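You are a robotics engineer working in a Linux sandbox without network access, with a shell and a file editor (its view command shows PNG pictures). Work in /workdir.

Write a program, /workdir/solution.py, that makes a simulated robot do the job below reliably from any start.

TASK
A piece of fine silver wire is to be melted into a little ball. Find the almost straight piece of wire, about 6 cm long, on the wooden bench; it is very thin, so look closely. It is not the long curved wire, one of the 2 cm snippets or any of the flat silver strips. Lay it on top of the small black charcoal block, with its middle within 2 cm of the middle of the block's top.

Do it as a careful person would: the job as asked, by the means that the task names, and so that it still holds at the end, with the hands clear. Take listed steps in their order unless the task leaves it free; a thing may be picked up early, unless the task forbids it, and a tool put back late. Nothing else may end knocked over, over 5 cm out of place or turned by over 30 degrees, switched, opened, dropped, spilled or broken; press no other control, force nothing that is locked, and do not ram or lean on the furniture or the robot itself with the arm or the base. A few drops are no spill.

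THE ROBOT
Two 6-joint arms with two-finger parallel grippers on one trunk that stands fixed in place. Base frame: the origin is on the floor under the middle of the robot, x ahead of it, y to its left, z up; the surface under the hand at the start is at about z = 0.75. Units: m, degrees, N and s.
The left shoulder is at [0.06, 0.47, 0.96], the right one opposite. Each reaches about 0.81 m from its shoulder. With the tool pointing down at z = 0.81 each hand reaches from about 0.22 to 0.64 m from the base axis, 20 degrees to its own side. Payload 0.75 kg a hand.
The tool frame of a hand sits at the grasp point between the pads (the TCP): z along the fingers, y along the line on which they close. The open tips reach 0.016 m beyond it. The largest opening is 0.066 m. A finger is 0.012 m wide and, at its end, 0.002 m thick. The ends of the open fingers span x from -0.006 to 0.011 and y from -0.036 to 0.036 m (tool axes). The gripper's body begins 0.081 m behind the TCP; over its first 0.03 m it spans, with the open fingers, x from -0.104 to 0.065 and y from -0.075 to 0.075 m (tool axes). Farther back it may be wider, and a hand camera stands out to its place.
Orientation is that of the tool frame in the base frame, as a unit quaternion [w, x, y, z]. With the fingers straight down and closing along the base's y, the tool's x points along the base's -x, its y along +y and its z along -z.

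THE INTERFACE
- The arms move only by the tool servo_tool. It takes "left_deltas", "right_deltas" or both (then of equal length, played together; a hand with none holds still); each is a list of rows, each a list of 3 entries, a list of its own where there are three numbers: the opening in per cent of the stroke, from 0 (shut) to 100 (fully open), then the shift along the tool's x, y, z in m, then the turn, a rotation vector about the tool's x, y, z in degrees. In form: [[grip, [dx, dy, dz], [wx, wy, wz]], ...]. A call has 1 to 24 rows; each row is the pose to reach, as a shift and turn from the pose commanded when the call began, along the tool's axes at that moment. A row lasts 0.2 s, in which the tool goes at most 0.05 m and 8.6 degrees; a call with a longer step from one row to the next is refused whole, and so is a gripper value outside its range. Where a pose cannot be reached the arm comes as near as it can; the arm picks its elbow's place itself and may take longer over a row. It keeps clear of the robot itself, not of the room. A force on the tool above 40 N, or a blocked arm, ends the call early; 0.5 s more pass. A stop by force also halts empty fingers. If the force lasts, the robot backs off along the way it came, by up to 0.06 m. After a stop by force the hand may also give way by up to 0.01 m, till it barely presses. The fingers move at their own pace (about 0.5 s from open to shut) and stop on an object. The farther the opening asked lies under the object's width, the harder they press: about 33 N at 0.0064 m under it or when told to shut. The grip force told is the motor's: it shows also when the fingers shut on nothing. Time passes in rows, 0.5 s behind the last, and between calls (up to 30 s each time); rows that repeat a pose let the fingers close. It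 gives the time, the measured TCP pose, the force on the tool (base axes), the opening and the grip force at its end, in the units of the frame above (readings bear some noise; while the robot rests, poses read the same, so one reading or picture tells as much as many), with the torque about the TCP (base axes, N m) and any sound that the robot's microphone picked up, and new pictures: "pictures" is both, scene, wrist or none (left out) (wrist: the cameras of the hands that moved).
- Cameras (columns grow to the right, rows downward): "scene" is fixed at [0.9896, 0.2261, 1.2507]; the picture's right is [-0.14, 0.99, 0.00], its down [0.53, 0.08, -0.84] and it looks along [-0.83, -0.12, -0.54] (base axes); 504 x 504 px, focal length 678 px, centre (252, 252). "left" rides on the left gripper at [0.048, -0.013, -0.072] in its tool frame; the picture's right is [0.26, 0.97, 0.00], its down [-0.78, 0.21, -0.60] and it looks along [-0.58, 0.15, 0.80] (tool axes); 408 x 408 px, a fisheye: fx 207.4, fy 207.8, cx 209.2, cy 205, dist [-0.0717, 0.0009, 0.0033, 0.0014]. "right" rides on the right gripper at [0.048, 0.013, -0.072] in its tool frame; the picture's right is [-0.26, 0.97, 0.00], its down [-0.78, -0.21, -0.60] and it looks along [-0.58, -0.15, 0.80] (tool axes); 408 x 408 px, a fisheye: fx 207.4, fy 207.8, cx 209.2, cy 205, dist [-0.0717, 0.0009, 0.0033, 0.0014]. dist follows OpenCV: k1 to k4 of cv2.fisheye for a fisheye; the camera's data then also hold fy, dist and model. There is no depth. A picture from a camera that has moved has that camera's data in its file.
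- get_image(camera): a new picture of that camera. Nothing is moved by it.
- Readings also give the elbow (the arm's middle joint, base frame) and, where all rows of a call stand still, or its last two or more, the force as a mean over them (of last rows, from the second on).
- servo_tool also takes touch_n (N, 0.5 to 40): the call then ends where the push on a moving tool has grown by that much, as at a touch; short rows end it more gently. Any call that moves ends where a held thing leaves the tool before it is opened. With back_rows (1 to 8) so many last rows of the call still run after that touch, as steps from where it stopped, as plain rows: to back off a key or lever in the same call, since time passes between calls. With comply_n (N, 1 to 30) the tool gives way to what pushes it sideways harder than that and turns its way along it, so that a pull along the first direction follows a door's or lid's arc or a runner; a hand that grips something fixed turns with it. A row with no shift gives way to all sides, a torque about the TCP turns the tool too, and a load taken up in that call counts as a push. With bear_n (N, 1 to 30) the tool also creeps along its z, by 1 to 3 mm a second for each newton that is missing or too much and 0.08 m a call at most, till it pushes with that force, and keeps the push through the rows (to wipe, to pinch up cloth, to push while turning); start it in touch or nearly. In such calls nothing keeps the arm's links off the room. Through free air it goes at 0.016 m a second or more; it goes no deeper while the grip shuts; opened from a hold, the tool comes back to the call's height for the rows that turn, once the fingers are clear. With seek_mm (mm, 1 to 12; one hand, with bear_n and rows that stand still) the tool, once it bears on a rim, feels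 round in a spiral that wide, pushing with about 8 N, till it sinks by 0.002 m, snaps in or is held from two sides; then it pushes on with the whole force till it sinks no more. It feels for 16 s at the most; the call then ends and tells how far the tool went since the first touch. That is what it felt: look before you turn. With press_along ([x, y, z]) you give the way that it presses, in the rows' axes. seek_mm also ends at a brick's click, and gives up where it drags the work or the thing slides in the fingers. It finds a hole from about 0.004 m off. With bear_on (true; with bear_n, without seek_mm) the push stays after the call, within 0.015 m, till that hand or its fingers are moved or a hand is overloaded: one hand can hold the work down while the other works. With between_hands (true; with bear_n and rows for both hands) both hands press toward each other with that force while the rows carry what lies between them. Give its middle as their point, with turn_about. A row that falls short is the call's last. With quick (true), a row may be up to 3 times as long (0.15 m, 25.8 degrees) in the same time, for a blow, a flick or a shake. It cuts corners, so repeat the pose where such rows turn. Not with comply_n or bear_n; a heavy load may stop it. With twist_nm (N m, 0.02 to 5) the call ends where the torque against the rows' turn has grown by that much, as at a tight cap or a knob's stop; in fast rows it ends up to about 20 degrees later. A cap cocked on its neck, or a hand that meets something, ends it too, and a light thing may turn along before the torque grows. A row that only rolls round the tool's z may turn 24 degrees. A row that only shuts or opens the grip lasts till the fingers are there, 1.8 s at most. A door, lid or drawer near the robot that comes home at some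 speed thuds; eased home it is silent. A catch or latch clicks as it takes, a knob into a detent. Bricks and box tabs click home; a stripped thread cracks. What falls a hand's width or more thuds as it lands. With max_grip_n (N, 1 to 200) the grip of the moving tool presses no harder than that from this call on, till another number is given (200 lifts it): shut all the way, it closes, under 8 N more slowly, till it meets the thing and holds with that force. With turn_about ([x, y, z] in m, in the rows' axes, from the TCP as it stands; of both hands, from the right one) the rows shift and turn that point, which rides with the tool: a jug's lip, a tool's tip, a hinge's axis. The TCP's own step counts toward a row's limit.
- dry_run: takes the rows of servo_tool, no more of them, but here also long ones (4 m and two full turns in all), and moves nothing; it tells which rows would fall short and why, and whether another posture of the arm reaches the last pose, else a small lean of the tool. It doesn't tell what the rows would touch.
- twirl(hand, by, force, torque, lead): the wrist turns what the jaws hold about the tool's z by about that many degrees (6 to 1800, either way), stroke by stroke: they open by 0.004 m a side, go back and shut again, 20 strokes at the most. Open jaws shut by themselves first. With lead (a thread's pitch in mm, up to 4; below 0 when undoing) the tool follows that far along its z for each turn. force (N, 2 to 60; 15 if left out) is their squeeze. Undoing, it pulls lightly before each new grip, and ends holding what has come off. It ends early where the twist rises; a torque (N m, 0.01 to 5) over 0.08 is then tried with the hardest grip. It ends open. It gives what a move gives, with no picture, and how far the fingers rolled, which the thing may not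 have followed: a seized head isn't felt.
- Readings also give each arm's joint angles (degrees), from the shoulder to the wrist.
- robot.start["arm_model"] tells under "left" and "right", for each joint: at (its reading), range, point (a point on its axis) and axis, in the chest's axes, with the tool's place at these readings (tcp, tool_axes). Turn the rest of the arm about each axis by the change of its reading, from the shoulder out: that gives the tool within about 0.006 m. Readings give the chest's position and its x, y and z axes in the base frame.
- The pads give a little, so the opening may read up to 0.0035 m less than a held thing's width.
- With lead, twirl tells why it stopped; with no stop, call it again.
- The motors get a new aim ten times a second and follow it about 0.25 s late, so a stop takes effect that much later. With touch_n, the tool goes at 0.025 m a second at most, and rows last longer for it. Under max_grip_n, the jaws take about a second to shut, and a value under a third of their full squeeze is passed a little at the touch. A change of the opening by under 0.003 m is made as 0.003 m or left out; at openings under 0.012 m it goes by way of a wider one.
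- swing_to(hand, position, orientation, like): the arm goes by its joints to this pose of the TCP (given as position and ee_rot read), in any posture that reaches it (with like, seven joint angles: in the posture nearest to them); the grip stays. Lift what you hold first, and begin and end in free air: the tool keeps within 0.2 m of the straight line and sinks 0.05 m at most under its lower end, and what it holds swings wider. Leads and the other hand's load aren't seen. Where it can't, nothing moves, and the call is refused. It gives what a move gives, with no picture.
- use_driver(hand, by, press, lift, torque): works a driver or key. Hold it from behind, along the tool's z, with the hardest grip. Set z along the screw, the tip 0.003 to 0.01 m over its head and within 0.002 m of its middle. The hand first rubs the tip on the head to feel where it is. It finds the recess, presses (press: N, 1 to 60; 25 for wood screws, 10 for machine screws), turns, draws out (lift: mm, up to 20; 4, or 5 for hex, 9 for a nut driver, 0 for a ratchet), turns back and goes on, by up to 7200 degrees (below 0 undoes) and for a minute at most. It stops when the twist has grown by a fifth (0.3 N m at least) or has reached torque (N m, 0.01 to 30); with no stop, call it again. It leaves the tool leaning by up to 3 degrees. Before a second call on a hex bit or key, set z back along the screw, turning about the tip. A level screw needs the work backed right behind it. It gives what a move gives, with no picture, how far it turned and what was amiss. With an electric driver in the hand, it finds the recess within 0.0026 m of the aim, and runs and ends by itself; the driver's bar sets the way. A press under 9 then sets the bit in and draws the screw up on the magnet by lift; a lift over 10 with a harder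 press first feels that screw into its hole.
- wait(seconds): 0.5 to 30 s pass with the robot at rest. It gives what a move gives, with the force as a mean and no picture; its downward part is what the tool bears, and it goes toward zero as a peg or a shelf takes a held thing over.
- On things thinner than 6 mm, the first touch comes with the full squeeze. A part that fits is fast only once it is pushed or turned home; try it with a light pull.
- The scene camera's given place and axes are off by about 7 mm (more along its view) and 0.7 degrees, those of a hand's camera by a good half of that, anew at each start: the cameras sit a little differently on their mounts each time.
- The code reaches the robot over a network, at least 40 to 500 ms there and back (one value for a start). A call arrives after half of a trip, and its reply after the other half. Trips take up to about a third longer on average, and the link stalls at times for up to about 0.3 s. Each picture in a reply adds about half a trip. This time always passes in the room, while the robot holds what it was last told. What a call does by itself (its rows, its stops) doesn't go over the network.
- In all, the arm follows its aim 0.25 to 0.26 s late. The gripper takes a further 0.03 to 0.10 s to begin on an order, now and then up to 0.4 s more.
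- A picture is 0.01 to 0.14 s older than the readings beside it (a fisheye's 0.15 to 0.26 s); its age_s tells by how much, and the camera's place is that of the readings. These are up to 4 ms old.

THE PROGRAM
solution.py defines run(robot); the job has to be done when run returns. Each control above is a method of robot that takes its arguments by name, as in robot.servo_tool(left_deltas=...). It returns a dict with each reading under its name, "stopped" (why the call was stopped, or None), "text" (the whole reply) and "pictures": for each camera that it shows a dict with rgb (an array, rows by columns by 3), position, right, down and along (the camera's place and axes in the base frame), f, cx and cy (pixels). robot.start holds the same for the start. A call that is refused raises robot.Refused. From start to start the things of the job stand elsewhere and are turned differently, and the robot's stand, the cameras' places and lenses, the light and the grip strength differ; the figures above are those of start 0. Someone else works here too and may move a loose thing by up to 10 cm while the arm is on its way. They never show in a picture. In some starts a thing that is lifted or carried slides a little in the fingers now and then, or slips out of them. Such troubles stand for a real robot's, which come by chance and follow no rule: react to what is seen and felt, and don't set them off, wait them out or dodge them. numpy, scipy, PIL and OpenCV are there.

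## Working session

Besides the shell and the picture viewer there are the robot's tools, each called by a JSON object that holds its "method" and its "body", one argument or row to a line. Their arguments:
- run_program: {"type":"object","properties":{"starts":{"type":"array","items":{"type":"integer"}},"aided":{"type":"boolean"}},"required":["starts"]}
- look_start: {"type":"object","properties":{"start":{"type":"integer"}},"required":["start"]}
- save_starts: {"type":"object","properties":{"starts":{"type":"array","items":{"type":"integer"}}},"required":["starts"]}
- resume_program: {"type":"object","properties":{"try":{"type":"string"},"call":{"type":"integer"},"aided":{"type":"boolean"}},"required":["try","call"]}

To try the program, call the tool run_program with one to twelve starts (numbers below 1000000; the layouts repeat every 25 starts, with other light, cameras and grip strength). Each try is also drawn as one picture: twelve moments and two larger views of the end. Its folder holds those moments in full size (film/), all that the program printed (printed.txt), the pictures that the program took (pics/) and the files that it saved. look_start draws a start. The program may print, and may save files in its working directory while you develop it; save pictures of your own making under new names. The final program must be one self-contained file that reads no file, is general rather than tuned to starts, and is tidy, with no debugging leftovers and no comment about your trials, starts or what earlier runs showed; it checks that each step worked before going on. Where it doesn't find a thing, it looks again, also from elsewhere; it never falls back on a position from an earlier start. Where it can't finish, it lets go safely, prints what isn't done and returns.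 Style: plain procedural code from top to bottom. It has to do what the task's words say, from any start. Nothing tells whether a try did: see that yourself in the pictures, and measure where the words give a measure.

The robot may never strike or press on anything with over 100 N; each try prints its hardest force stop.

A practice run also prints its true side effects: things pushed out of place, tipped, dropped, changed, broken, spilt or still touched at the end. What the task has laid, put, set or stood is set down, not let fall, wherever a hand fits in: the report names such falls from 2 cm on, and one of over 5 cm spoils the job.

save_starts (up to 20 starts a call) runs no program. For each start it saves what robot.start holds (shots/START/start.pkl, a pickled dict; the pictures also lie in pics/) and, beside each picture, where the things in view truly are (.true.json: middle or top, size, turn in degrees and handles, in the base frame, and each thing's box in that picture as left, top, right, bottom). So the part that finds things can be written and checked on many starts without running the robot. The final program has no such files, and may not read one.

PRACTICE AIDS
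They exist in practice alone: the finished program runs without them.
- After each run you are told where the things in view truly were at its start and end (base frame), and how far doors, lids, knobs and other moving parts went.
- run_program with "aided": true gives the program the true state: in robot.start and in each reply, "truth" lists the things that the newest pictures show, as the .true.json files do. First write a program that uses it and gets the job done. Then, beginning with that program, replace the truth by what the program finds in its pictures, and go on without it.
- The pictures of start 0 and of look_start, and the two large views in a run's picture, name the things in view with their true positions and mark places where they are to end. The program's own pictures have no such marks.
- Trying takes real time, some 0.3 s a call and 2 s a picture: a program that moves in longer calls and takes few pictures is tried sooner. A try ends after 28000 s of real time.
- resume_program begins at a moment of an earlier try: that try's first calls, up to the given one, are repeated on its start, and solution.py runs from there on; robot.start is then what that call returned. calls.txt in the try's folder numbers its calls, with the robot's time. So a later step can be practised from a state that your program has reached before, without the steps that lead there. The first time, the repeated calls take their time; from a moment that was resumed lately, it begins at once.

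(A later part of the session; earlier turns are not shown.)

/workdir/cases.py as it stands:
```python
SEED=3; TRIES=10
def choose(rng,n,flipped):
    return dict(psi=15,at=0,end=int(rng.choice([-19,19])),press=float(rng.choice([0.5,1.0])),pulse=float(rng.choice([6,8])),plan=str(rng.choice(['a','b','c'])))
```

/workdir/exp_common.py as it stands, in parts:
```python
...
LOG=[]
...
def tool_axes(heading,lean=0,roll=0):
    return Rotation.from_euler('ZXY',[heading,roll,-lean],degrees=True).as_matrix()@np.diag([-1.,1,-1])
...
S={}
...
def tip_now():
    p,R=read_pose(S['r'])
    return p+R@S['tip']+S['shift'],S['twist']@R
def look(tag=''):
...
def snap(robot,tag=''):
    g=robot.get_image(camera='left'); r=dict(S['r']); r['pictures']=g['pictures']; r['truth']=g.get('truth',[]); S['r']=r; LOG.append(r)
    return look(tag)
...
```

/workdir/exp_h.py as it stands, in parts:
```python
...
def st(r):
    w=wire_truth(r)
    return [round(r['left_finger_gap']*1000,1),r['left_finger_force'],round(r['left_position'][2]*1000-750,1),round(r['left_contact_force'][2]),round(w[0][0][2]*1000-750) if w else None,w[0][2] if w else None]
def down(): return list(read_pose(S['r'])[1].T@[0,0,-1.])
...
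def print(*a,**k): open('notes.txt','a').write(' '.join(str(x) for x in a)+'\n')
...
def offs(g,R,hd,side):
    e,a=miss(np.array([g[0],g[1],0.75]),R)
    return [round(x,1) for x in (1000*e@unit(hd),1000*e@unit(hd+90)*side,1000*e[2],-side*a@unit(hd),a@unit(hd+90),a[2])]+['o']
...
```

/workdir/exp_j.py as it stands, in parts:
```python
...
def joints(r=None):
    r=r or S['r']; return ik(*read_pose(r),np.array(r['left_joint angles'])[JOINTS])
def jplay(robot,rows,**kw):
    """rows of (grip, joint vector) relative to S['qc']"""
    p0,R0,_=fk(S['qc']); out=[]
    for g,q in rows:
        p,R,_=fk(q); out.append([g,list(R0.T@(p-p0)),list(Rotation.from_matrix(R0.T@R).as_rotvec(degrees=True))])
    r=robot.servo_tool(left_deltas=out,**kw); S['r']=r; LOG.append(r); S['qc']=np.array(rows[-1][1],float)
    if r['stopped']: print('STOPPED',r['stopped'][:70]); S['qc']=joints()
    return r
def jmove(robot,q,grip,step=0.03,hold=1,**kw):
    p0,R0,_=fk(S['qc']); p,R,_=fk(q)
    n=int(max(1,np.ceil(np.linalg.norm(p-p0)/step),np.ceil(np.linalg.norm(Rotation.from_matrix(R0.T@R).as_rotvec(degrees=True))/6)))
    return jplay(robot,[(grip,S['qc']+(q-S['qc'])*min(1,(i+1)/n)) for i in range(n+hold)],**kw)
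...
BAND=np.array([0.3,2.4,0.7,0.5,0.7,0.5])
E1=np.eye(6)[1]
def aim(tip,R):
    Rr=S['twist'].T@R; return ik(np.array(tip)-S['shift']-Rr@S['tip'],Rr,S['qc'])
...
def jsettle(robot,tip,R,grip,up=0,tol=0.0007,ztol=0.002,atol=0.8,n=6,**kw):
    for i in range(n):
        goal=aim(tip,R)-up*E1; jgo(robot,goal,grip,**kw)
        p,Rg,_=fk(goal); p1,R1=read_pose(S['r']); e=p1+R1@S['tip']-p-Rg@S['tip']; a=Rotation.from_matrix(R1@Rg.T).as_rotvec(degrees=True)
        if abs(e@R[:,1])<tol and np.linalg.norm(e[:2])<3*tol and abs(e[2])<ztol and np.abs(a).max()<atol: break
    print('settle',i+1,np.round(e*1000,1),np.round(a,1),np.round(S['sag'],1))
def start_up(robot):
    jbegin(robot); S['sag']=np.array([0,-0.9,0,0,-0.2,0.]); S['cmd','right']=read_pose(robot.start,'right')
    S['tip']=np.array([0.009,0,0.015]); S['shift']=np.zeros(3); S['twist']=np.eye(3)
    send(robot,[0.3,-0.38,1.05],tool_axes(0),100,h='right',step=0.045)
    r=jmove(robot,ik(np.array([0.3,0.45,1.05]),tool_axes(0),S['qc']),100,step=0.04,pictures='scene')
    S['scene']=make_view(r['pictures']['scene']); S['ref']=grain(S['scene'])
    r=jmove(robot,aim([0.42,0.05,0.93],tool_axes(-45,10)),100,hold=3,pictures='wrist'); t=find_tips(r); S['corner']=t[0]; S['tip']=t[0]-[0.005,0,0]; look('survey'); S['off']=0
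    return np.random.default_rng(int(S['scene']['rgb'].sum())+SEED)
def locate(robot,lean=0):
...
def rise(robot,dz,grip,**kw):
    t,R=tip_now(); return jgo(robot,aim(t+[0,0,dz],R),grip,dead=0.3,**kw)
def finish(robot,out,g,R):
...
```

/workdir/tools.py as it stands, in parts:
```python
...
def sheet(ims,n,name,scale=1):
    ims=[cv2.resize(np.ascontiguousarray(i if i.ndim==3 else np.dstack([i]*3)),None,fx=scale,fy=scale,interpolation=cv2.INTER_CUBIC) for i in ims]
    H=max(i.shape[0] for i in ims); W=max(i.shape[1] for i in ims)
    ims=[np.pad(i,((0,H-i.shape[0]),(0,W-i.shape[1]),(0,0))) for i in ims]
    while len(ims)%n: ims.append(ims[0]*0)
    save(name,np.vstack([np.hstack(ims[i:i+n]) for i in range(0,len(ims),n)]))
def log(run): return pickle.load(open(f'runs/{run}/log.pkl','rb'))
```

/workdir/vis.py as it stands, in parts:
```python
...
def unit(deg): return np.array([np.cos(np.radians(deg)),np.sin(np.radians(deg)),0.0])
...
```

{"method": "run_program", "body": {
  "starts": [3,7,32],
  "aided": true
}}

```text
start 3: the program ran to its end; ended at 200 s after 131 calls; force stops 0; side effects: none; picture: runs/030_start3/film.png
truly, at the start (base frame, m): short silver wire middle [0.345, -0.005, 0.75], turned -90.0 degrees; charcoal block middle [0.613, 0.098, 0.76], turned 179.0 degrees; silver bezel strip middle [0.328, 0.204, 0.751], turned -90.0 degrees; long silver offcut middle [0.38, 0.231, 0.75], turned -90.0 degrees; first silver bezel strip bend middle [0.336, 0.186, 0.75], turned to 0.0 degrees (shut 0.0, open 80.0); short silver offcut middle [0.394, 0.228, 0.75], turned -90.0 degrees; second silver bezel strip bend middle [0.345, 0.17, 0.75], turned to 0.0 degrees (shut 0.0, open 80.0); brass tweezers middle [0.44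, 0.221, 0.755], turned 46.0 degrees; third silver bezel strip bend middle [0.352, 0.154, 0.751], turned to 0.0 degrees (shut 0.0, open 80.0); brass tweezers arm middle [0.439, 0.227, 0.755], turned to -0.0 degrees (shut 0.0, open 4.0); fourth silver bezel strip bend middle [0.358, 0.141, 0.752], turned to 0.0 degrees (shut 0.0, open 80.0); soldering pick middle [0.434, 0.177, 0.754], turned 43.0 degrees; silver star plate middle [0.464, 0.143, 0.75], turned -90.0 degrees; silver star plate middle [0.487, 0.176, 0.75], turned -90.0 degrees; torch igniter button middle [0.585, -0.075, 0.897], slid to -0.0 (shut 0.0, open 0.005); torch gas knob middle [0.585, -0.1, 0.875], turned to 0.0 degrees (shut 0.0, open 120.0)
truly, at the end (base frame, m): short silver wire middle [0.323, -0.009, 0.75], turned -76.0 degrees; charcoal block middle [0.613, 0.098, 0.76], turned 179.0 degrees; first long silver wire bend middle [0.417, 0.064, 0.75], turned to -0.0 degrees (shut 0.0, open 80.0); long silver wire middle [0.403, 0.096, 0.75], turned -90.0 degrees; fourth silver bezel strip bend middle [0.358, 0.141, 0.752], turned to 0.0 degrees (shut 0.0, open 80.0); thin silver offcut middle [0.447, 0.086, 0.75], turned -90.0 degrees; silver star plate middle [0.47, 0.115, 0.75], turned -90.0 degrees; soldering pick middle [0.434, 0.177, 0.754], turned 43.0 degrees; purple stone middle [0.466, 0.142, 0.752], turned -90.0 degrees; silver star plate middle [0.464, 0.143, 0.75], turned -90.0 degrees; brass tweezers middle [0.44, 0.221, 0.755], turned 46.0 degrees; long silver offcut middle [0.38, 0.231, 0.75], turned -90.0 degrees; pink stone middle [0.489, 0.175, 0.752], turned -90.0 degrees; silver star plate middle [0.487, 0.176, 0.75], turned -90.0 degrees; brass tweezers arm middle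 [0.439, 0.227, 0.755], turned to -0.0 degrees (shut 0.0, open 4.0); narrow silver ring middle [0.515, -0.18, 0.756], turned -90.0 degrees
truly, parts that move: first silver bezel strip bend turns from 0 (shut) to 80 (open) degrees: 0 at the start, 0 to 0 on the way, 0 at the end; second silver bezel strip bend turns from 0 (shut) to 80 (open) degrees: 0 at the start, 0 to 0 on the way, 0 at the end; third silver bezel strip bend turns from 0 (shut) to 80 (open) degrees: 0 at the start, 0 to 0 on the way, 0 at the end; brass tweezers arm turns from 0 (shut) to 4 (open) degrees: -0 at the start, -0 to -0 on the way, -0 at the end; fourth silver bezel strip bend turns from 0 (shut) to 80 (open) degrees: 0 at the start, 0 to 0 on the way, 0 at the end; torch igniter button slides from 0 (shut) to 5 (open) mm: -0 at the start, -0 to -0 on the way, -0 at the end; torch gas knob turns from 0 (shut) to 120 (open) degrees: 0 at the start, 0 to 0 on the way, 0 at the end; third hand jaw turns from 0 (shut) to 10 (open) degrees: -0 at the start, -0 to -0 on the way, -0 at the end

start 7: the program ran to its end; ended at 156 s after 118 calls; force stops 0; side effects: none; picture: runs/030_start7/film.png
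truly, at the start (base frame, m): short silver wire middle [0.337, 0.201, 0.75], turned -90.0 degrees; charcoal block middle [0.495, 0.158, 0.76], turned 25.0 degrees; soldering block middle [0.409, 0.556, 0.786], turned -69.0 degrees; third hand jaw middle [0.58, 0.439, 0.826], turned to -0.0 degrees (shut 0.0, open 10.0); long silver offcut middle [0.38, 0.331, 0.75], turned -90.0 degrees; short silver offcut middle [0.394, 0.328, 0.75], turned -90.0 degrees; brass tweezers arm middle [0.439, 0.327, 0.755], turned to -0.0 degrees (shut 0.0, open 4.0); brass tweezers middle [0.44, 0.321, 0.755], turned 46.0 degrees; soldering board middle [0.451, 0.565, 0.771], turned -90.0 degrees; third hand arm middle [0.59, 0.401, 0.818], turned to 0.0 degrees (shut -25.0, open 50.0); silver bezel strip middle [0.328, 0.304, 0.751], turned -90.0 degrees; wire rack middle [0.443, 0.576, 0.757], turned -90.0 degrees; first silver bezel strip bend middle [0.336, 0.286, 0.75], turned to 0.0 degrees (shut 0.0, open 80.0); soldering pick middle [0.434, 0.277, 0.754], turned 43.0 degrees; third hand swivel middle [0.61, 0.371, 0.818], turned to 0.0 degrees (shut -80.0, open 80.0); second silver bezel strip bend middle [0.345, 0.27, 0.75], turned to 0.0 degrees (shut 0.0, open 80.0)
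truly, at the end (base frame, m): short silver wire middle [0.318, 0.197, 0.75], turned -83.0 degrees; charcoal block middle [0.495, 0.158, 0.76], turned 25.0 degrees; fourth silver bezel strip bend middle [0.358, 0.241, 0.752], turned to 0.0 degrees (shut 0.0, open 80.0); third silver bezel strip bend middle [0.352, 0.254, 0.751], turned to 0.0 degrees (shut 0.0, open 80.0); second silver bezel strip bend middle [0.345, 0.27, 0.75], turned to 0.0 degrees (shut 0.0, open 80.0); first silver bezel strip bend middle [0.336, 0.286, 0.75], turned to 0.0 degrees (shut 0.0, open 80.0); silver bezel strip middle [0.328, 0.304, 0.751], turned -90.0 degrees; soldering pick middle [0.434, 0.277, 0.754], turned 43.0 degrees; thin silver offcut middle [0.447, 0.186, 0.75], turned -90.0 degrees; long silver offcut middle [0.38, 0.331, 0.75], turned -90.0 degrees; short silver offcut middle [0.394, 0.328, 0.75], turned -90.0 degrees; brass tweezers middle [0.44, 0.321, 0.755], turned 46.0 degrees; silver star plate middle [0.464, 0.243, 0.75], turned -90.0 degrees; silver star plate middle [0.47, 0.215, 0.75], turned -90.0 degrees; brass tweezers arm middle [0.439, 0.327, 0.755], turned to -0.0 degrees (shut 0.0, open 4.0); silver star plate middle [0.487, 0.276, 0.75], turned -90.0 degrees
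truly, parts that move: third hand jaw turns from 0 (shut) to 10 (open) degrees: -0 at the start, -0 to -0 on the way, -0 at the end; brass tweezers arm turns from 0 (shut) to 4 (open) degrees: -0 at the start, -0 to -0 on the way, -0 at the end; third hand arm turns from -25 (shut) to 50 (open) degrees: 0 at the start, 0 to 0 on the way, 0 at the end; first silver bezel strip bend turns from 0 (shut) to 80 (open) degrees: 0 at the start, 0 to 0 on the way, 0 at the end; third hand swivel turns from -80 (shut) to 80 (open) degrees: 0 at the start, 0 to 0 on the way, 0 at the end; second silver bezel strip bend turns from 0 (shut) to 80 (open) degrees: 0 at the start, 0 to 0 on the way, 0 at the end; torch igniter button slides from 0 (shut) to 5 (open) mm: -0 at the start, -0 to -0 on the way, -0 at the end; torch gas knob turns from 0 (shut) to 120 (open) degrees: 0 at the start, 0 to 0 on the way, 0 at the end

start 32: the program ran to its end; ended at 184 s after 122 calls; force stops 0; side effects: none; picture: runs/030_start32/film.png
truly, at the start (base frame, m): charcoal block middle [0.495, 0.158, 0.76], turned 25.0 degrees; soldering block middle [0.409, 0.556, 0.786], turned -69.0 degrees; long silver offcut middle [0.38, 0.331, 0.75], turned -90.0 degrees; third hand jaw middle [0.58, 0.439, 0.826], turned to -0.0 degrees (shut 0.0, open 10.0); brass tweezers arm middle [0.439, 0.327, 0.755], turned to -0.0 degrees (shut 0.0, open 4.0); soldering board middle [0.451, 0.565, 0.771], turned -90.0 degrees; brass tweezers middle [0.44, 0.321, 0.755], turned 46.0 degrees; silver bezel strip middle [0.328, 0.304, 0.751], turned -90.0 degrees; third hand arm middle [0.59, 0.401, 0.818], turned to 0.0 degrees (shut -25.0, open 50.0); first silver bezel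 strip bend middle [0.336, 0.286, 0.75], turned to 0.0 degrees (shut 0.0, open 80.0); wire rack middle [0.443, 0.576, 0.757], turned -90.0 degrees; second silver bezel strip bend middle [0.345, 0.27, 0.75], turned to 0.0 degrees (shut 0.0, open 80.0); soldering pick middle [0.434, 0.277, 0.754], turned 43.0 degrees; clear pot middle [0.332, 0.643, 0.789], turned -90.0 degrees; third silver bezel strip bend middle [0.352, 0.254, 0.751], turned to 0.0 degrees (shut 0.0, open 80.0); third hand swivel middle [0.61, 0.371, 0.818], turned to 0.0 degrees (shut -80.0, open 80.0)
truly, at the end (base frame, m): short silver wire middle [0.326, 0.2, 0.75], turned -54.0 degrees; charcoal block middle [0.495, 0.158, 0.76], turned 25.0 degrees; fourth silver bezel strip bend middle [0.358, 0.241, 0.752], turned to 0.0 degrees (shut 0.0, open 80.0); third silver bezel strip bend middle [0.352, 0.254, 0.751], turned to 0.0 degrees (shut 0.0, open 80.0); second silver bezel strip bend middle [0.345, 0.27, 0.75], turned to 0.0 degrees (shut 0.0, open 80.0); first silver bezel strip bend middle [0.336, 0.286, 0.75], turned to 0.0 degrees (shut 0.0, open 80.0); soldering pick middle [0.434, 0.277, 0.754], turned 43.0 degrees; silver bezel strip middle [0.328, 0.304, 0.751], turned -90.0 degrees; silver star plate middle [0.47, 0.215, 0.75], turned -90.0 degrees; silver star plate middle [0.464, 0.243, 0.75], turned -90.0 degrees; long silver offcut middle [0.38, 0.331, 0.75], turned -90.0 degrees; short silver offcut middle [0.394, 0.328, 0.75], turned -90.0 degrees; brass tweezers middle [0.44, 0.321, 0.755], turned 46.0 degrees; brass tweezers arm middle [0.439, 0.327, 0.755], turned to -0.0 degrees (shut 0.0, open 4.0); silver star plate middle [0.487, 0.276, 0.75], turned -90.0 degrees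; butane blowtorch middle [0.585, 0.041, 0.821], turned -90.0 degrees
truly, parts that move: third hand jaw turns from 0 (shut) to 10 (open) degrees: -0 at the start, -0 to -0 on the way, -0 at the end; brass tweezers arm turns from 0 (shut) to 4 (open) degrees: -0 at the start, -0 to -0 on the way, -0 at the end; third hand arm turns from -25 (shut) to 50 (open) degrees: 0 at the start, 0 to 0 on the way, 0 at the end; first silver bezel strip bend turns from 0 (shut) to 80 (open) degrees: 0 at the start, 0 to 0 on the way, 0 at the end; second silver bezel strip bend turns from 0 (shut) to 80 (open) degrees: 0 at the start, 0 to 0 on the way, 0 at the end; third silver bezel strip bend turns from 0 (shut) to 80 (open) degrees: 0 at the start, 0 to 0 on the way, 0 at the end; third hand swivel turns from -80 (shut) to 80 (open) degrees: 0 at the start, 0 to 0 on the way, 0 at the end; torch igniter button slides from 0 (shut) to 5 (open) mm: -0 at the start, -0 to -0 on the way, -0 at the end
```

```bash
cd /workdir; python3 agg.py 030 -v | sed -e 's/psi15 at0 //'; cat runs/030*/notes.txt | grep  settle | cut -c1-8| sort | uniq -c | head; grep -v settle runs/030*/notes.txt | head; tail -4 runs/030_start3/notes.txt
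```

```text
3 end-19 pre0.5 pul6.0 plac  t0 |la 8.0/0 z17.0 F10 w1 t5 |of -1.0 -0.2 1.8 -0.1 -0.1 0.1 |ro 12.0/0 z16.9 F1 w2 t126 |gr 0.0/26 z16.7 F9 w0 t178 |of -0.1 0.9 1.6 0.2 0.0 -0.1 
3 end19 pre0.5 pul8.0 plac  t180 |la 8.0/0 z16.9 F8 w0 t178 |of 1.7 0.0 1.5 0.0 -0.2 -0.1 |ro 12.0/0 z17.0 F0 w1 t173 |gr 0.0/26 z16.2 F7 w0 t180 |of -2.9 2.9 1.0 0.2 0.4 -0.5 
3 end-19 pre0.5 pul6.0 plab  t180 |la 8.0/0 z16.9 F6 w0 t178 |of 1.2 0.3 1.5 0.0 0.1 0.0 |ro 12.0/0 z16.9 F0 w0 t180 |gr 0.0/27 z16.2 F7 w0 t180 |of 4.7 6.5 0.6 0.0 -0.6 0.0 
3 end19 pre1.0 pul8.0 plaa  t180 |la 8.2/0 z16.8 F13 w1 t175 |of -1.0 0.5 1.5 -0.1 0.2 0.0 |ro 12.0/0 z17.0 F-1 w2 t51 |gr 0.0/26 z16.2 F9 w0 t0 |of -3.9 2.4 1.1 0.0 1.0 -0.2 
3 end-19 pre0.5 pul8.0 plaa  t0 |la 8.0/0 z17.6 F3 w0 t0 |of 1.6 0.9 3.0 -0.4 0.1 -0.1 |ro 12.0/0 z17.6 F-1 w0 t0 |gr 0.0/26 z16.4 F8 w1 t5 |of -4.7 2.1 1.7 0.1 -0.5 0.2 
3 end-19 pre1.0 pul6.0 plac  t0 |la 8.0/0 z17.0 F14 w0 t2 |of 2.2 0.1 1.7 0.2 -0.3 0.3 |ro 12.0/0 z17.1 F0 w0 t0 |gr 0.0/25 z16.6 F12 w1 t5 |of 6.9 -3.5 1.3 0.0 -0.8 -0.2 
3 end-19 pre1.0 pul6.0 plac  t0 |la 8.0/0 z16.8 F11 w0 t3 |of -0.2 0.5 1.9 0.1 0.0 0.6 |ro 12.0/0 z17.0 F1 w0 t0 |gr 0.0/25 z16.7 F12 w1 t5 |of 4.6 0.3 1.7 -0.2 -0.9 -0.1 
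3 end-19 pre1.0 pul6.0 plab  t0 |la 8.0/0 z16.9 F11 w0 t1 |of 0.7 -0.1 1.7 0.3 0.7 0.4 |ro 12.0/0 z17.0 F0 w2 t55 |gr 0.0/26 z16.4 F8 w0 t0 |of 9.4 4.1 0.9 -0.6 -1.3 -0.5 
3 end-19 pre0.5 pul8.0 plaa  t0 |la 8.0/0 z16.7 F6 w0 t2 |of 0.9 -2.1 1.4 -0.2 -0.0 -0.1 |ro 12.0/0 z16.9 F0 w0 t0 |gr 0.0/26 z16.4 F12 w0 t0 |of 5.8 -1.2 1.0 -0.2 -0.7 0.3 
3 end-19 pre1.0 pul6.0 plab  t0 |la 8.0/0 z16.7 F10 w1 t5 |of 1.3 0.2 1.5 -0.2 -0.1 0.0 |ro 12.0/0 z16.8 F0 w0 t0 |gr 0.0/26 z16.4 F9 w0 t0 |of 7.5 5.1 1.1 -0.3 -1.3 -0.5 
32 end19 pre0.5 pul8.0 plac  t0 |la 7.9/0 z15.4 F6 w0 t2 |of -1.7 -0.8 -1.4 0.5 0.5 0.1 |ro 11.8/0 z15.3 F6 w1 t3 |gr 0.0/22 z15.2 F8 w1 t5 |of -4.7 -1.3 -1.6 0.1 0.8 0.0 
32 end-19 pre1.0 pul6.0 plab  t0 |la 7.9/0 z15.2 F12 w1 t6 |of -0.6 -0.8 -1.4 0.3 0.1 0.2 |ro 11.8/0 z15.5 F0 w2 t65 |gr 0.0/22 z14.9 F8 w0 t180 |of 0.4 1.5 -1.6 -0.1 0.2 -0.5 
32 end19 pre0.5 pul6.0 plac  t180 |la 7.9/0 z16.3 F5 w0 t180 |of -1.6 -0.0 -0.7 -0.1 0.5 -0.1 |ro 12.0/0 z16.2 F4 w0 t180 |gr 0.0/22 z15.4 F5 w0 t180 |of -1.2 1.0 -1.6 -0.3 0.4 -0.3 
32 end-19 pre1.0 pul8.0 plac  t180 |la 8.1/0 z15.5 F11 w0 t177 |of -1.8 -0.3 -1.4 0.1 0.1 -0.3 |ro 11.8/0 z15.9 F0 w2 t56 |gr 0.0/22 z14.9 F12 w0 t0 |of -0.8 1.4 -2.0 -0.3 0.0 0.1 
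32 end-19 pre1.0 pul8.0 plab  t0 |la 7.9/0 z15.7 F9 w0 t1 |of 1.1 -0.1 -0.9 -0.3 -0.1 -0.2 |ro 11.8/0 z15.4 F10 w2 t71 |gr 0.0/22 z15.1 F16 w1 t5 |of 2.6 0.6 -1.5 0.4 -0.3 -0.4 
32 end19 pre0.5 pul8.0 plaa  t0 |la 7.9/0 z15.6 F7 w0 t0 |of -1.8 -0.2 -1.3 0.3 0.6 0.4 |ro 12.0/0 z15.6 F5 w0 t0 |gr 0.0/22 z15.4 F5 w1 t2 |of -2.4 -1.6 -1.6 0.0 0.7 -0.1 
32 end19 pre1.0 pul8.0 plab  t0 |la 7.9/0 z15.6 F11 w1 t4 |of 0.1 -1.0 -1.5 0.0 -0.0 -0.3 |ro 12.2/0 z16.0 F-1 w0 t0 |gr 0.0/22 z14.7 F12 w0 t0 |of -4.0 -1.2 -2.4 0.5 0.7 0.2 
32 end-19 pre1.0 pul8.0 plaa  t0 |la 7.9/0 z15.3 F9 w1 t4 |of -2.3 -1.0 -1.6 0.2 0.7 0.3 |ro 11.8/0 z15.1 F11 w2 t113 |gr 0.0/22 z15.2 F14 w3 t114 |of 0.8 -1.1 -1.7 0.3 0.2 0.6 
32 end-19 pre1.0 pul8.0 plac  t180 |la 7.9/0 z15.3 F12 w0 t178 |of -0.4 1.7 -1.7 -0.2 0.0 0.0 |ro 11.8/0 z15.7 F0 w0 t179 |gr 0.0/22 z15.4 F12 w1 t175 |of -0.4 -0.9 -1.7 -0.0 0.1 -0.2 
32 end19 pre1.0 pul8.0 plab  t180 |la 8.1/1 z15.4 F6 w0 t180 |of -1.4 1.4 -1.5 -0.3 0.7 -0.1 |ro 11.8/0 z15.2 F7 w2 t110 |gr 0.0/22 z14.5 F10 w0 t180 |of -3.4 2.2 -2.4 -0.4 0.9 -0.6 
7 end19 pre1.0 pul6.0 plab  t0 |la 8.0/1 z15.6 F18 w1 t5 |of 0.1 -0.6 1.2 0.0 -0.3 0.0 |ro 12.2/0 z16.3 F0 w0 t180 |gr 0.0/25 z14.7 F19 w0 t180 |of -6.7 0.1 0.5 0.2 1.6 0.1 
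7 end19 pre1.0 pul6.0 plaa  t180 |la 8.0/0 z15.2 F13 w2 t109 |of 0.9 -1.4 0.5 0.1 -0.2 -0.1 |ro 12.2/0 z14.9 F12 w0 t0 |gr 0.0/26 z14.6 F17 w0 t0 |of -4.5 1.2 0.0 -0.3 0.8 0.2 
7 end19 pre0.5 pul6.0 plac  t0 |la 7.8/0 z15.6 F12 w1 t6 |of 0.4 0.1 1.5 -0.3 -0.2 -0.6 |ro 12.2/0 z15.9 F1 w2 t145 |gr 0.0/25 z15.3 F10 w1 t176 |of -2.6 -0.2 1.3 0.3 0.7 0.5 
7 end-19 pre0.5 pul6.0 plab  t180 |la 8.0/0 z15.5 F9 w0 t179 |of 0.1 -1.3 2.3 0.3 -0.0 -0.3 |ro 12.0/0 z15.8 F0 w2 t65 |gr 0.0/26 z15.6 F13 w3 t64 |of 1.6 -0.1 2.3 -0.1 0.0 0.6 
7 end19 pre0.5 pul8.0 plaa  t0 |la 7.8/0 z15.6 F7 w0 t3 |of 0.9 0.3 1.3 0.4 -0.2 0.2 |ro 12.0/0 z15.3 F9 w2 t70 |gr 0.0/25 z15.7 F13 w1 t3 |of -3.3 1.2 1.5 0.2 0.6 -0.1 
7 end19 pre0.5 pul8.0 plaa  t0 |la 8.0/0 z15.6 F9 w0 t3 |of 1.5 0.6 1.4 -0.2 -0.1 0.2 |ro 12.0/0 z15.4 F9 w2 t112 |gr 0.0/26 z14.7 F10 w0 t180 |of -4.0 -0.1 0.5 0.1 1.0 -0.0 
7 end-19 pre1.0 pul6.0 plab  t180 |la 7.8/0 z15.3 F15 w1 t175 |of 0.4 -1.5 0.9 0.1 -0.3 0.0 |ro 12.0/0 z15.8 F0 w2 t115 |gr 0.0/25 z14.8 F12 w0 t180 |of 3.7 2.1 0.4 -0.2 -0.1 0.2 
7 end19 pre0.5 pul6.0 plac  t180 |la 8.0/0 z15.4 F9 w1 t176 |of -1.4 0.6 0.9 -0.4 0.6 -0.1 |ro 12.0/0 z15.2 F8 w2 t67 |gr 0.0/26 z15.0 F9 w1 t4 |of -3.3 -0.2 0.5 -0.3 0.7 -0.6 
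7 end-19 pre1.0 pul8.0 plab  t0 |la 8.0/0 z15.7 F15 w0 t3 |of 2.4 1.0 1.1 -0.0 -0.5 0.3 |ro 12.2/1 z15.4 F14 w2 t69 |gr 0.0/26 z14.9 F15 w0 t0 |of 1.9 1.5 0.3 -0.3 -0.2 -1.0 
7 end-19 pre1.0 pul8.0 plab  t0 |la 8.0/0 z15.3 F15 w1 t5 |of 0.2 0.3 0.8 -0.0 -0.3 0.6 |ro 12.0/0 z15.8 F0 w2 t52 |gr 0.0/26 z15.4 F17 w1 t6 |of 2.6 1.9 0.9 -0.3 -0.1 -1.1 
psi: 15 n30 H0 L0;
at: 0 n30 H0 L0;
end: -19 n17 H0 L0;  19 n13 H0 L0;
press: 0.5 n13 H0 L0;  1.0 n17 H0 L0;
pulse: 6.0 n14 H0 L0;  8.0 n16 H0 L0;
plan: a n8 H0 L0;  b n12 H0 L0;  c n10 H0 L0;
start: 3 n10 H0 L0;  32 n10 H0 L0;  7 n10 H0 L0;
     41 settle 1
     12 settle 2
      4 settle 3
      1 settle 4
      1 settle 5
      1 settle 6
runs/030_start3/notes.txt:look survey 351 386 shift [ 2.5 -1.5 -4.6] twist [-0.7  0.7  1.2] tip [0.4247 0.0539 0.9354]
runs/030_start32/notes.txt:look survey 269 347 shift [16.4 24.7 -6.1] twist [1.3 2.1 0. ] tip [0.441  0.0748 0.9242]
runs/030_start7/notes.txt:look survey 335 346 shift [10.8  9.9  2. ] twist [ 0.7  2.4 -0.1] tip [0.4318 0.059  0.9305]
settle 2 [-0.8  0.5 -1.5] [ 0.3 -0.  -0.1] [ 0.2 -1.   0.1  0.3 -0.2  0.2]
settle 4 [ 0.  -0.8  1.7] [-0.  -0.2 -0.1] [ 0.1 -0.8 -0.1  0.3 -0.4  0.2]
settle 1 [ 0.3 -0.7 -0.5] [-0.   0.3  0.1] [ 0.1 -0.9 -0.   0.3 -0.2  0. ]
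settle 1 [ 0.8 -0.5 -1.8] [-0.  -0.1  0. ] [ 0.1 -1.1  0.2  0.4 -0.1  0. ]
```

```bash
cd /workdir; python3 - <<'E'
from tools import *
import numpy as np
for run in ('030_start7','030_start32'):
    L=log(run); n=0
    for a,b in zip(L,L[1:]):
        if 'left_finger_gap' in a and 'left_finger_gap' in b and a['left_finger_gap']<0.009 and 0.011<b['left_finger_gap']<0.013:
            print(round(b['clock']-a['clock'],2),a['left_contact_force'],b['left_contact_force'],np.round(np.subtract(b['left_joint angles'],a['left_joint angles']),1).tolist(),np.round(np.subtract(b['left_position'],a['left_position'])*1000,1))
            if n==0: t=b['text']
            n+=1
print(t[:900])
E
```

```text
2.5 [-2.4, 2.1, 17.7] [-0.6, 0.5, 0.3] [-0.1, -0.1, 0.0, 0.0, 0.5, 0.1, -0.5] [-0.2 -0.2  0.7]
1.3 [-8.5, 9.1, 13.1] [-9.3, 9.9, 12.3] [0.0, 0.1, 0.0, -0.1, 0.0, 0.1, 0.0] [-0.2 -0.4 -0.3]
1.6 [1.2, -2.3, 11.9] [-1.4, 0.2, 0.7] [-0.1, -0.1, 0.0, 0.0, 0.3, 0.0, -0.4] [ 0.  -0.2  0.3]
1.6 [-4.0, 3.4, 9.0] [-0.8, 0.2, -0.5] [-0.1, 0.0, 0.0, 0.0, 0.3, 0.0, -0.3] [-0.2 -0.1  0.3]
1.4 [-3.4, 3.2, 7.4] [2.3, -2.9, 8.9] [0.0, 0.1, 0.0, 0.0, 0.0, 0.0, 0.0] [ 0.   0.2 -0.3]
1.3 [-8.5, 10.1, 9.3] [-8.6, 10.1, 9.1] [0.0, 0.1, 0.0, -0.3, 0.0, 0.3, 0.0] [ 0.4 -0.2 -0.2]
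1.8 [-3.8, 2.9, 15.1] [-0.8, 0.5, -0.5] [-0.1, -0.1, 0.0, -0.1, 0.3, 0.1, -0.3] [-0.5 -0.5  0.5]
1.3 [-4.8, 4.6, 9.3] [-7.2, 7.2, 7.8] [0.0, 0.0, 0.0, -0.1, 0.0, 0.0, -0.1] [ 0.1  0.  -0.2]
1.4 [-9.3, 8.5, 15.0] [-6.8, 7.2, 14.0] [-0.1, 0.0, 0.0, -0.1, -0.1, 0.0, -0.1] [ 0.9  0.4 -0.3]
2.2 [-5.0, 5.8, 15.0] [-1.1, 0.2, -0.1] [-0.1, -0.1, 0.0, -0.1, 0.2, 0.1, -0.4] [0.2 0.1 0.5]
1.4 [-7.3, 7.9, 6.2] [-8.2, 8.1, 6.2] [-0.1, 0.1, 0.0, -0.2, -0.1, 0.3, 0.0] [ 0.1  0.1 -0.1]
2.4 [-4.6, 4.2, 11.5] [-1.3, 0.3, 0.3] [-0.1, -0.1, 0.0, 0.0, 0.5, 0.0, -0.5] [-0.1 -0.3  0.3]
1.5 [-4.5, 4.6, 5.2] [-6.4, 8.4, 4.5] [0.1, 0.1, 0.0, 0.0, -0.4, 0.3, 0.0] [-0.3  0.7 -0.1]
2.3 [-3.0, 3.7, 11.4] [-2.0, 0.6, 0.5] [-0.1, -0.1, 0.0, 0.0, 0.3, 0.1, -0.4] [-0.1 -0.2  0.4]
1.5 [-8.0, 9.1, 9.1] [-6.8, 8.5, 9.5] [-0.1, 0.1, 0.0, -0.1, 0.0, 0.1, 0.0] [ 0.4  0.2 -0.3]
1.0 [-7.3, 6.0, 6.7] [-4.6, 4.6, 4.7] [0.0, 0.0, 0.0, 0.0, 0.0, -0.1, 0.0] [ 0.3 -0.1  0. ]
2.7 [-1.1, 1.5, 11.0] [-1.9, 1.4, -0.7] [-0.1, -0.1, 0.0, 0.0, 0.4, 0.0, -0.4] [ 0.  -0.2  0.4]
1.0 [-6.6, 7.5, 9.4] [-8.9, 10.1, 11.1] [0.0, 0.0, 0.0, 0.0, -0.1, 0.0, 0.0] [ 0.3  0.3 -0.2]
2.3 [-3.8, 4.5, 12.0] [-1.3, 0.5, -0.2] [-0.1, 0.0, 0.0, 0.0, 0.3, 0.0, -0.3] [ 0.1 -0.2  0.4]
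1.0 [-7.4, 9.9, 6.1] [-8.1, 8.9, 7.3] [0.0, 0.0, 0.0, 0.0, 0.1, 0.0, 0.0] [-0.4 -0.3 -0.2]
clock: 30.8
left_position: [0.3365, 0.1918, 0.7653]
left_ee_rot: [0.012, 0.659, 0.752, 0.006]
left_contact_force: [-8.2, 8.1, 6.2]
left_mean force: [-8.43, 8.72, 6.43]
left_torque: [-0.22, -0.18, 0.04]
left_finger_gap: 0.0118
left_finger_force: 0.0
left_joint angles: [45.5, 28.5, 0.0, 111.7, -1.3, 38.5, -35.9]
left_elbow: [0.1969, 0.331, 1.1951]
right_position: [0.3001, -0.38, 1.0478]
right_ee_rot: [-0.004, 0.001, 1.0, 0.006]
right_contact_force: [4.1, 2.0, 0.3]
right_mean force: [4.61, 2.05, -0.38]
right_torque: [-0.01, -0.06, -0.06]
right_finger_gap: 0.066
right_finger_force: 0.0
right_joint angles: [20.0, -19.2, 0.0, 112.1, 0.8, 87.4, 20.0]
right_elbow: [0.02, -0.4841, 1.2631]
left joints allow a turn about the tool's z of: [140.0, -210.0]
chest position: [-0.0002, -0.0001, 0.9601]
chest axes: [[1.0, 0.0, 0.0], [0.0, 1.0, 0.0], [0.0, 0.0, 1.0]]
```

```bash
cd /workdir; cat > exp23.py <<'E'
def trial(robot):
    rng=start_up(robot)
    np.set_printoptions(suppress=True,linewidth=200,precision=2)
    q0=aim([0.38,0.17,0.85],tool_axes(-66)); jmove(robot,q0,50,hold=3); snap(robot)
    for j,d in ((0,12),(1,-12),(2,-12),(4,20),(5,24)):
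        for way in (1,0):
            q=q0.copy(); q[j]+=d*way; qa=joints()
            r=jplay(robot,[(50,q)],quick=True,pictures='wrist'); qb=joints(); age=r['pictures']['left'].get('age_s'); dt=r['clock']-LOG[-2]['clock']
            S['reg']=False; keep=S['shift'],S['twist']; look(); t1,R1=tip_now(); S['shift'],S['twist']=keep
            jmove(robot,q,50,hold=3); qc=joints(); snap(robot); qs=aim(t1,R1)
            print(j,'dt %.2f age %s step %.2f left at 0.5: %.2f at pic: %.2f'%(dt,age,(qc-qa)[j],(qc-qb)[j],(qc-qs)[j]))
    for g in (0,100,18,0,18,60,18):
        r=jplay(robot,[(g,q0+[1,0,0,0,0,0] if g==18 else q0)],pictures='wrist'); print(g,r['clock']-LOG[-2]['clock'],r['left_finger_gap'],r['pictures']['left'].get('age_s'))
        jmove(robot,S['qc'],g,hold=1)
E
cat vis.py exp_common.py exp_h.py exp_j.py cases.py exp23.py > solution.py
```

```text
(no output)
```

{"method": "run_program", "body": {
  "starts": [7],
  "aided": true
}}

```text
start 7: the program ran to its end; ended at 64 s after 49 calls; force stops 0; side effects: none; picture: runs/031_start7/film.png
truly, at the start (base frame, m): short silver wire middle [0.337, 0.201, 0.75], turned -90.0 degrees; charcoal block middle [0.495, 0.158, 0.76], turned 25.0 degrees; soldering block middle [0.409, 0.556, 0.786], turned -69.0 degrees; third hand jaw middle [0.58, 0.439, 0.826], turned to -0.0 degrees (shut 0.0, open 10.0); long silver offcut middle [0.38, 0.331, 0.75], turned -90.0 degrees; short silver offcut middle [0.394, 0.328, 0.75], turned -90.0 degrees; brass tweezers arm middle [0.439, 0.327, 0.755], turned to -0.0 degrees (shut 0.0, open 4.0); brass tweezers middle [0.44, 0.321, 0.755], turned 46.0 degrees; soldering board middle [0.451, 0.565, 0.771], turned -90.0 degrees; third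 hand arm middle [0.59, 0.401, 0.818], turned to 0.0 degrees (shut -25.0, open 50.0); silver bezel strip middle [0.328, 0.304, 0.751], turned -90.0 degrees; wire rack middle [0.443, 0.576, 0.757], turned -90.0 degrees; first silver bezel strip bend middle [0.336, 0.286, 0.75], turned to 0.0 degrees (shut 0.0, open 80.0); soldering pick middle [0.434, 0.277, 0.754], turned 43.0 degrees; third hand swivel middle [0.61, 0.371, 0.818], turned to 0.0 degrees (shut -80.0, open 80.0); second silver bezel strip bend middle [0.345, 0.27, 0.75], turned to 0.0 degrees (shut 0.0, open 80.0)
truly, at the end (base frame, m): short silver wire middle [0.337, 0.201, 0.75], turned -90.0 degrees; charcoal block middle [0.495, 0.158, 0.76], turned 25.0 degrees; thin silver offcut middle [0.447, 0.186, 0.75], turned -90.0 degrees; fourth silver bezel strip bend middle [0.358, 0.241, 0.752], turned to 0.0 degrees (shut 0.0, open 80.0); third silver bezel strip bend middle [0.352, 0.254, 0.751], turned to 0.0 degrees (shut 0.0, open 80.0); soldering pick middle [0.434, 0.277, 0.754], turned 43.0 degrees; second silver bezel strip bend middle [0.345, 0.27, 0.75], turned to 0.0 degrees (shut 0.0, open 80.0); silver star plate middle [0.47, 0.215, 0.75], turned -90.0 degrees; silver star plate middle [0.464, 0.243, 0.75], turned -90.0 degrees; first silver bezel strip bend middle [0.336, 0.286, 0.75], turned to 0.0 degrees (shut 0.0, open 80.0); silver bezel strip middle [0.328, 0.304, 0.751], turned -90.0 degrees; brass tweezers middle [0.44, 0.321, 0.755], turned 46.0 degrees; silver star plate middle [0.487, 0.276, 0.75], turned -90.0 degrees; short silver offcut middle [0.394, 0.328, 0.75], turned -90.0 degrees; long silver offcut middle [0.38, 0.331, 0.75], turned -90.0 degrees; brass tweezers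 arm middle [0.439, 0.327, 0.755], turned to -0.0 degrees (shut 0.0, open 4.0)
truly, parts that move: third hand jaw turns from 0 (shut) to 10 (open) degrees: -0 at the start, -0 to -0 on the way, -0 at the end; brass tweezers arm turns from 0 (shut) to 4 (open) degrees: -0 at the start, -0 to -0 on the way, -0 at the end; third hand arm turns from -25 (shut) to 50 (open) degrees: 0 at the start, 0 to 0 on the way, 0 at the end; first silver bezel strip bend turns from 0 (shut) to 80 (open) degrees: 0 at the start, 0 to 0 on the way, 0 at the end; third hand swivel turns from -80 (shut) to 80 (open) degrees: 0 at the start, 0 to 0 on the way, 0 at the end; second silver bezel strip bend turns from 0 (shut) to 80 (open) degrees: 0 at the start, 0 to 0 on the way, 0 at the end; torch igniter button slides from 0 (shut) to 5 (open) mm: -0 at the start, -0 to -0 on the way, -0 at the end; torch gas knob turns from 0 (shut) to 120 (open) degrees: 0 at the start, 0 to 0 on the way, 0 at the end
```

```bash
cd /workdir; cat runs/031*/notes.txt
```

```text
look survey 333 345 shift [10.7  9.9  1.9] twist [ 0.7  2.4 -0.1] tip [0.432  0.0597 0.9303]
0 dt 1.60 age 0.189 step 11.71 left at 0.5: 0.32 at pic: 3.95
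0 dt 1.50 age 0.196 step -11.60 left at 0.5: -0.38 at pic: -4.17
1 dt 1.50 age 0.187 step -11.83 left at 0.5: -0.15 at pic: -3.70
1 dt 1.50 age 0.215 step 10.03 left at 0.5: 0.22 at pic: 4.65
2 dt 1.60 age 0.212 step -11.91 left at 0.5: -0.52 at pic: -4.33
2 dt 1.60 age 0.19 step 10.57 left at 0.5: 0.46 at pic: 3.30
4 dt 1.40 age 0.204 step 19.91 left at 0.5: 0.62 at pic: 6.78
4 dt 1.70 age 0.215 step -19.89 left at 0.5: -0.20 at pic: -3.12
5 dt 1.70 age 0.195 step 23.94 left at 0.5: 0.36 at pic: 1.00
5 dt 1.60 age 0.2 step -23.76 left at 0.5: -0.49 at pic: -6.74
0 1.7999999999999972 0.0 0.197
100 1.2000000000000028 0.0658 0.212
18 0.7999999999999972 0.012 0.204
0 1.2999999999999972 0.0 0.206
18 1.3000000000000043 0.012 0.197
60 0.7999999999999972 0.04 0.19
18 0.8999999999999986 0.012 0.192
```

```bash
cd /workdir; python3 - <<'E'
from tools import *
L=log('031_start7')
P=[r for r in L if 'left' in r.get('pictures',{})][-7:]
sheet([r['pictures']['left']['rgb'][150:330,40:380] for r in P],4,'tmp/a.png',1)
E
```

```text
(no output)
```

View /workdir/tmp/a.png

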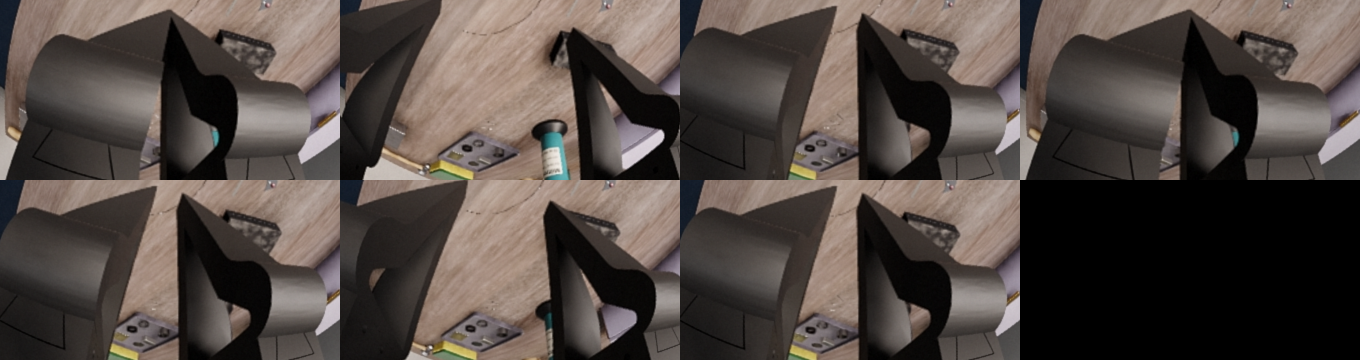

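```bash
cd /workdir; cat > exp22.py <<'E'
def trial(robot):
    rng=start_up(robot)
    for n in range(TRIES):
        w=locate(robot)
        if w is None: return
        case=choose(rng,n,w['tilt']>90); at,hd,s=w['at'],w['heading'],w['side']
        e=np.sign(case['end']); psi=s*e*case['psi']; G0,G1=case['G']; h=hd+psi; R=tool_axes(h)
        g=at-s*(G0*0.00033+0.001)*unit(h+90)+e*case['at']/1000*unit(hd); g[2]=0.751+S.get('dz',0)
        jsettle(robot,g,R,G0,up=1.6,tol=0.002,step=0.01); snap(robot,'low')
        jsettle(robot,g,R,G0,up=0.55,step=0.005)
        q=S['qc'].copy(); q[1]=aim(g,R)[1]+S['sag'][1]+BAND[1]/2+case['press']
        r=jmove(robot,q,G0,step=0.004,hold=2); out=dict(case=case,tilt=w['tilt'],side=s,land=st(r),off=offs(g,R,hd,s))
        z=tip_now()[0][2]; S['dz']=z-0.751
        r=jmove(robot,q,G1,hold=0); out['roll']=st(r)
        end=at+case['end']/1000*unit(hd)-s*0.0006*unit(hd+90); end[2]=z-0.0005
        goal=aim(end,tool_axes(hd)); way=np.sign(goal-joints()); way[1]=1
        qe=goal+S['sag']+way*BAND/2+E1*case['press']
        qu=q-E1*case['pulse']
        rows=[(G1,qu),(G1,qe+E1*0.5)]+[(G1,qe)]*case['hold']+[(0,qe)]*case['shut']
        r=jplay(robot,rows,quick=True); out['grab']=st(r); out['off2']=offs(end,tool_axes(hd),hd,s)
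        r=rise(robot,0.03,0 if case['shut'] else G1,step=0.01); out['up']=st(r)
        if finish(robot,out,end,tool_axes(hd)): return
E
cat > cases.py <<'E'
SEED=3; TRIES=12
def choose(rng,n,flipped):
    hold,shut=[(0,0),(3,0),(10,0),(2,1),(3,1),(4,1)][n%6]
    return dict(psi=15,at=0,G=(25,18),end=int(rng.choice([-20,20])),press=0.9,pulse=float(rng.choice([6,7.5])),hold=hold,shut=shut)
E
cat vis.py exp_common.py exp_h.py exp_j.py cases.py exp22.py > solution.py
```

```text
(no output)
```

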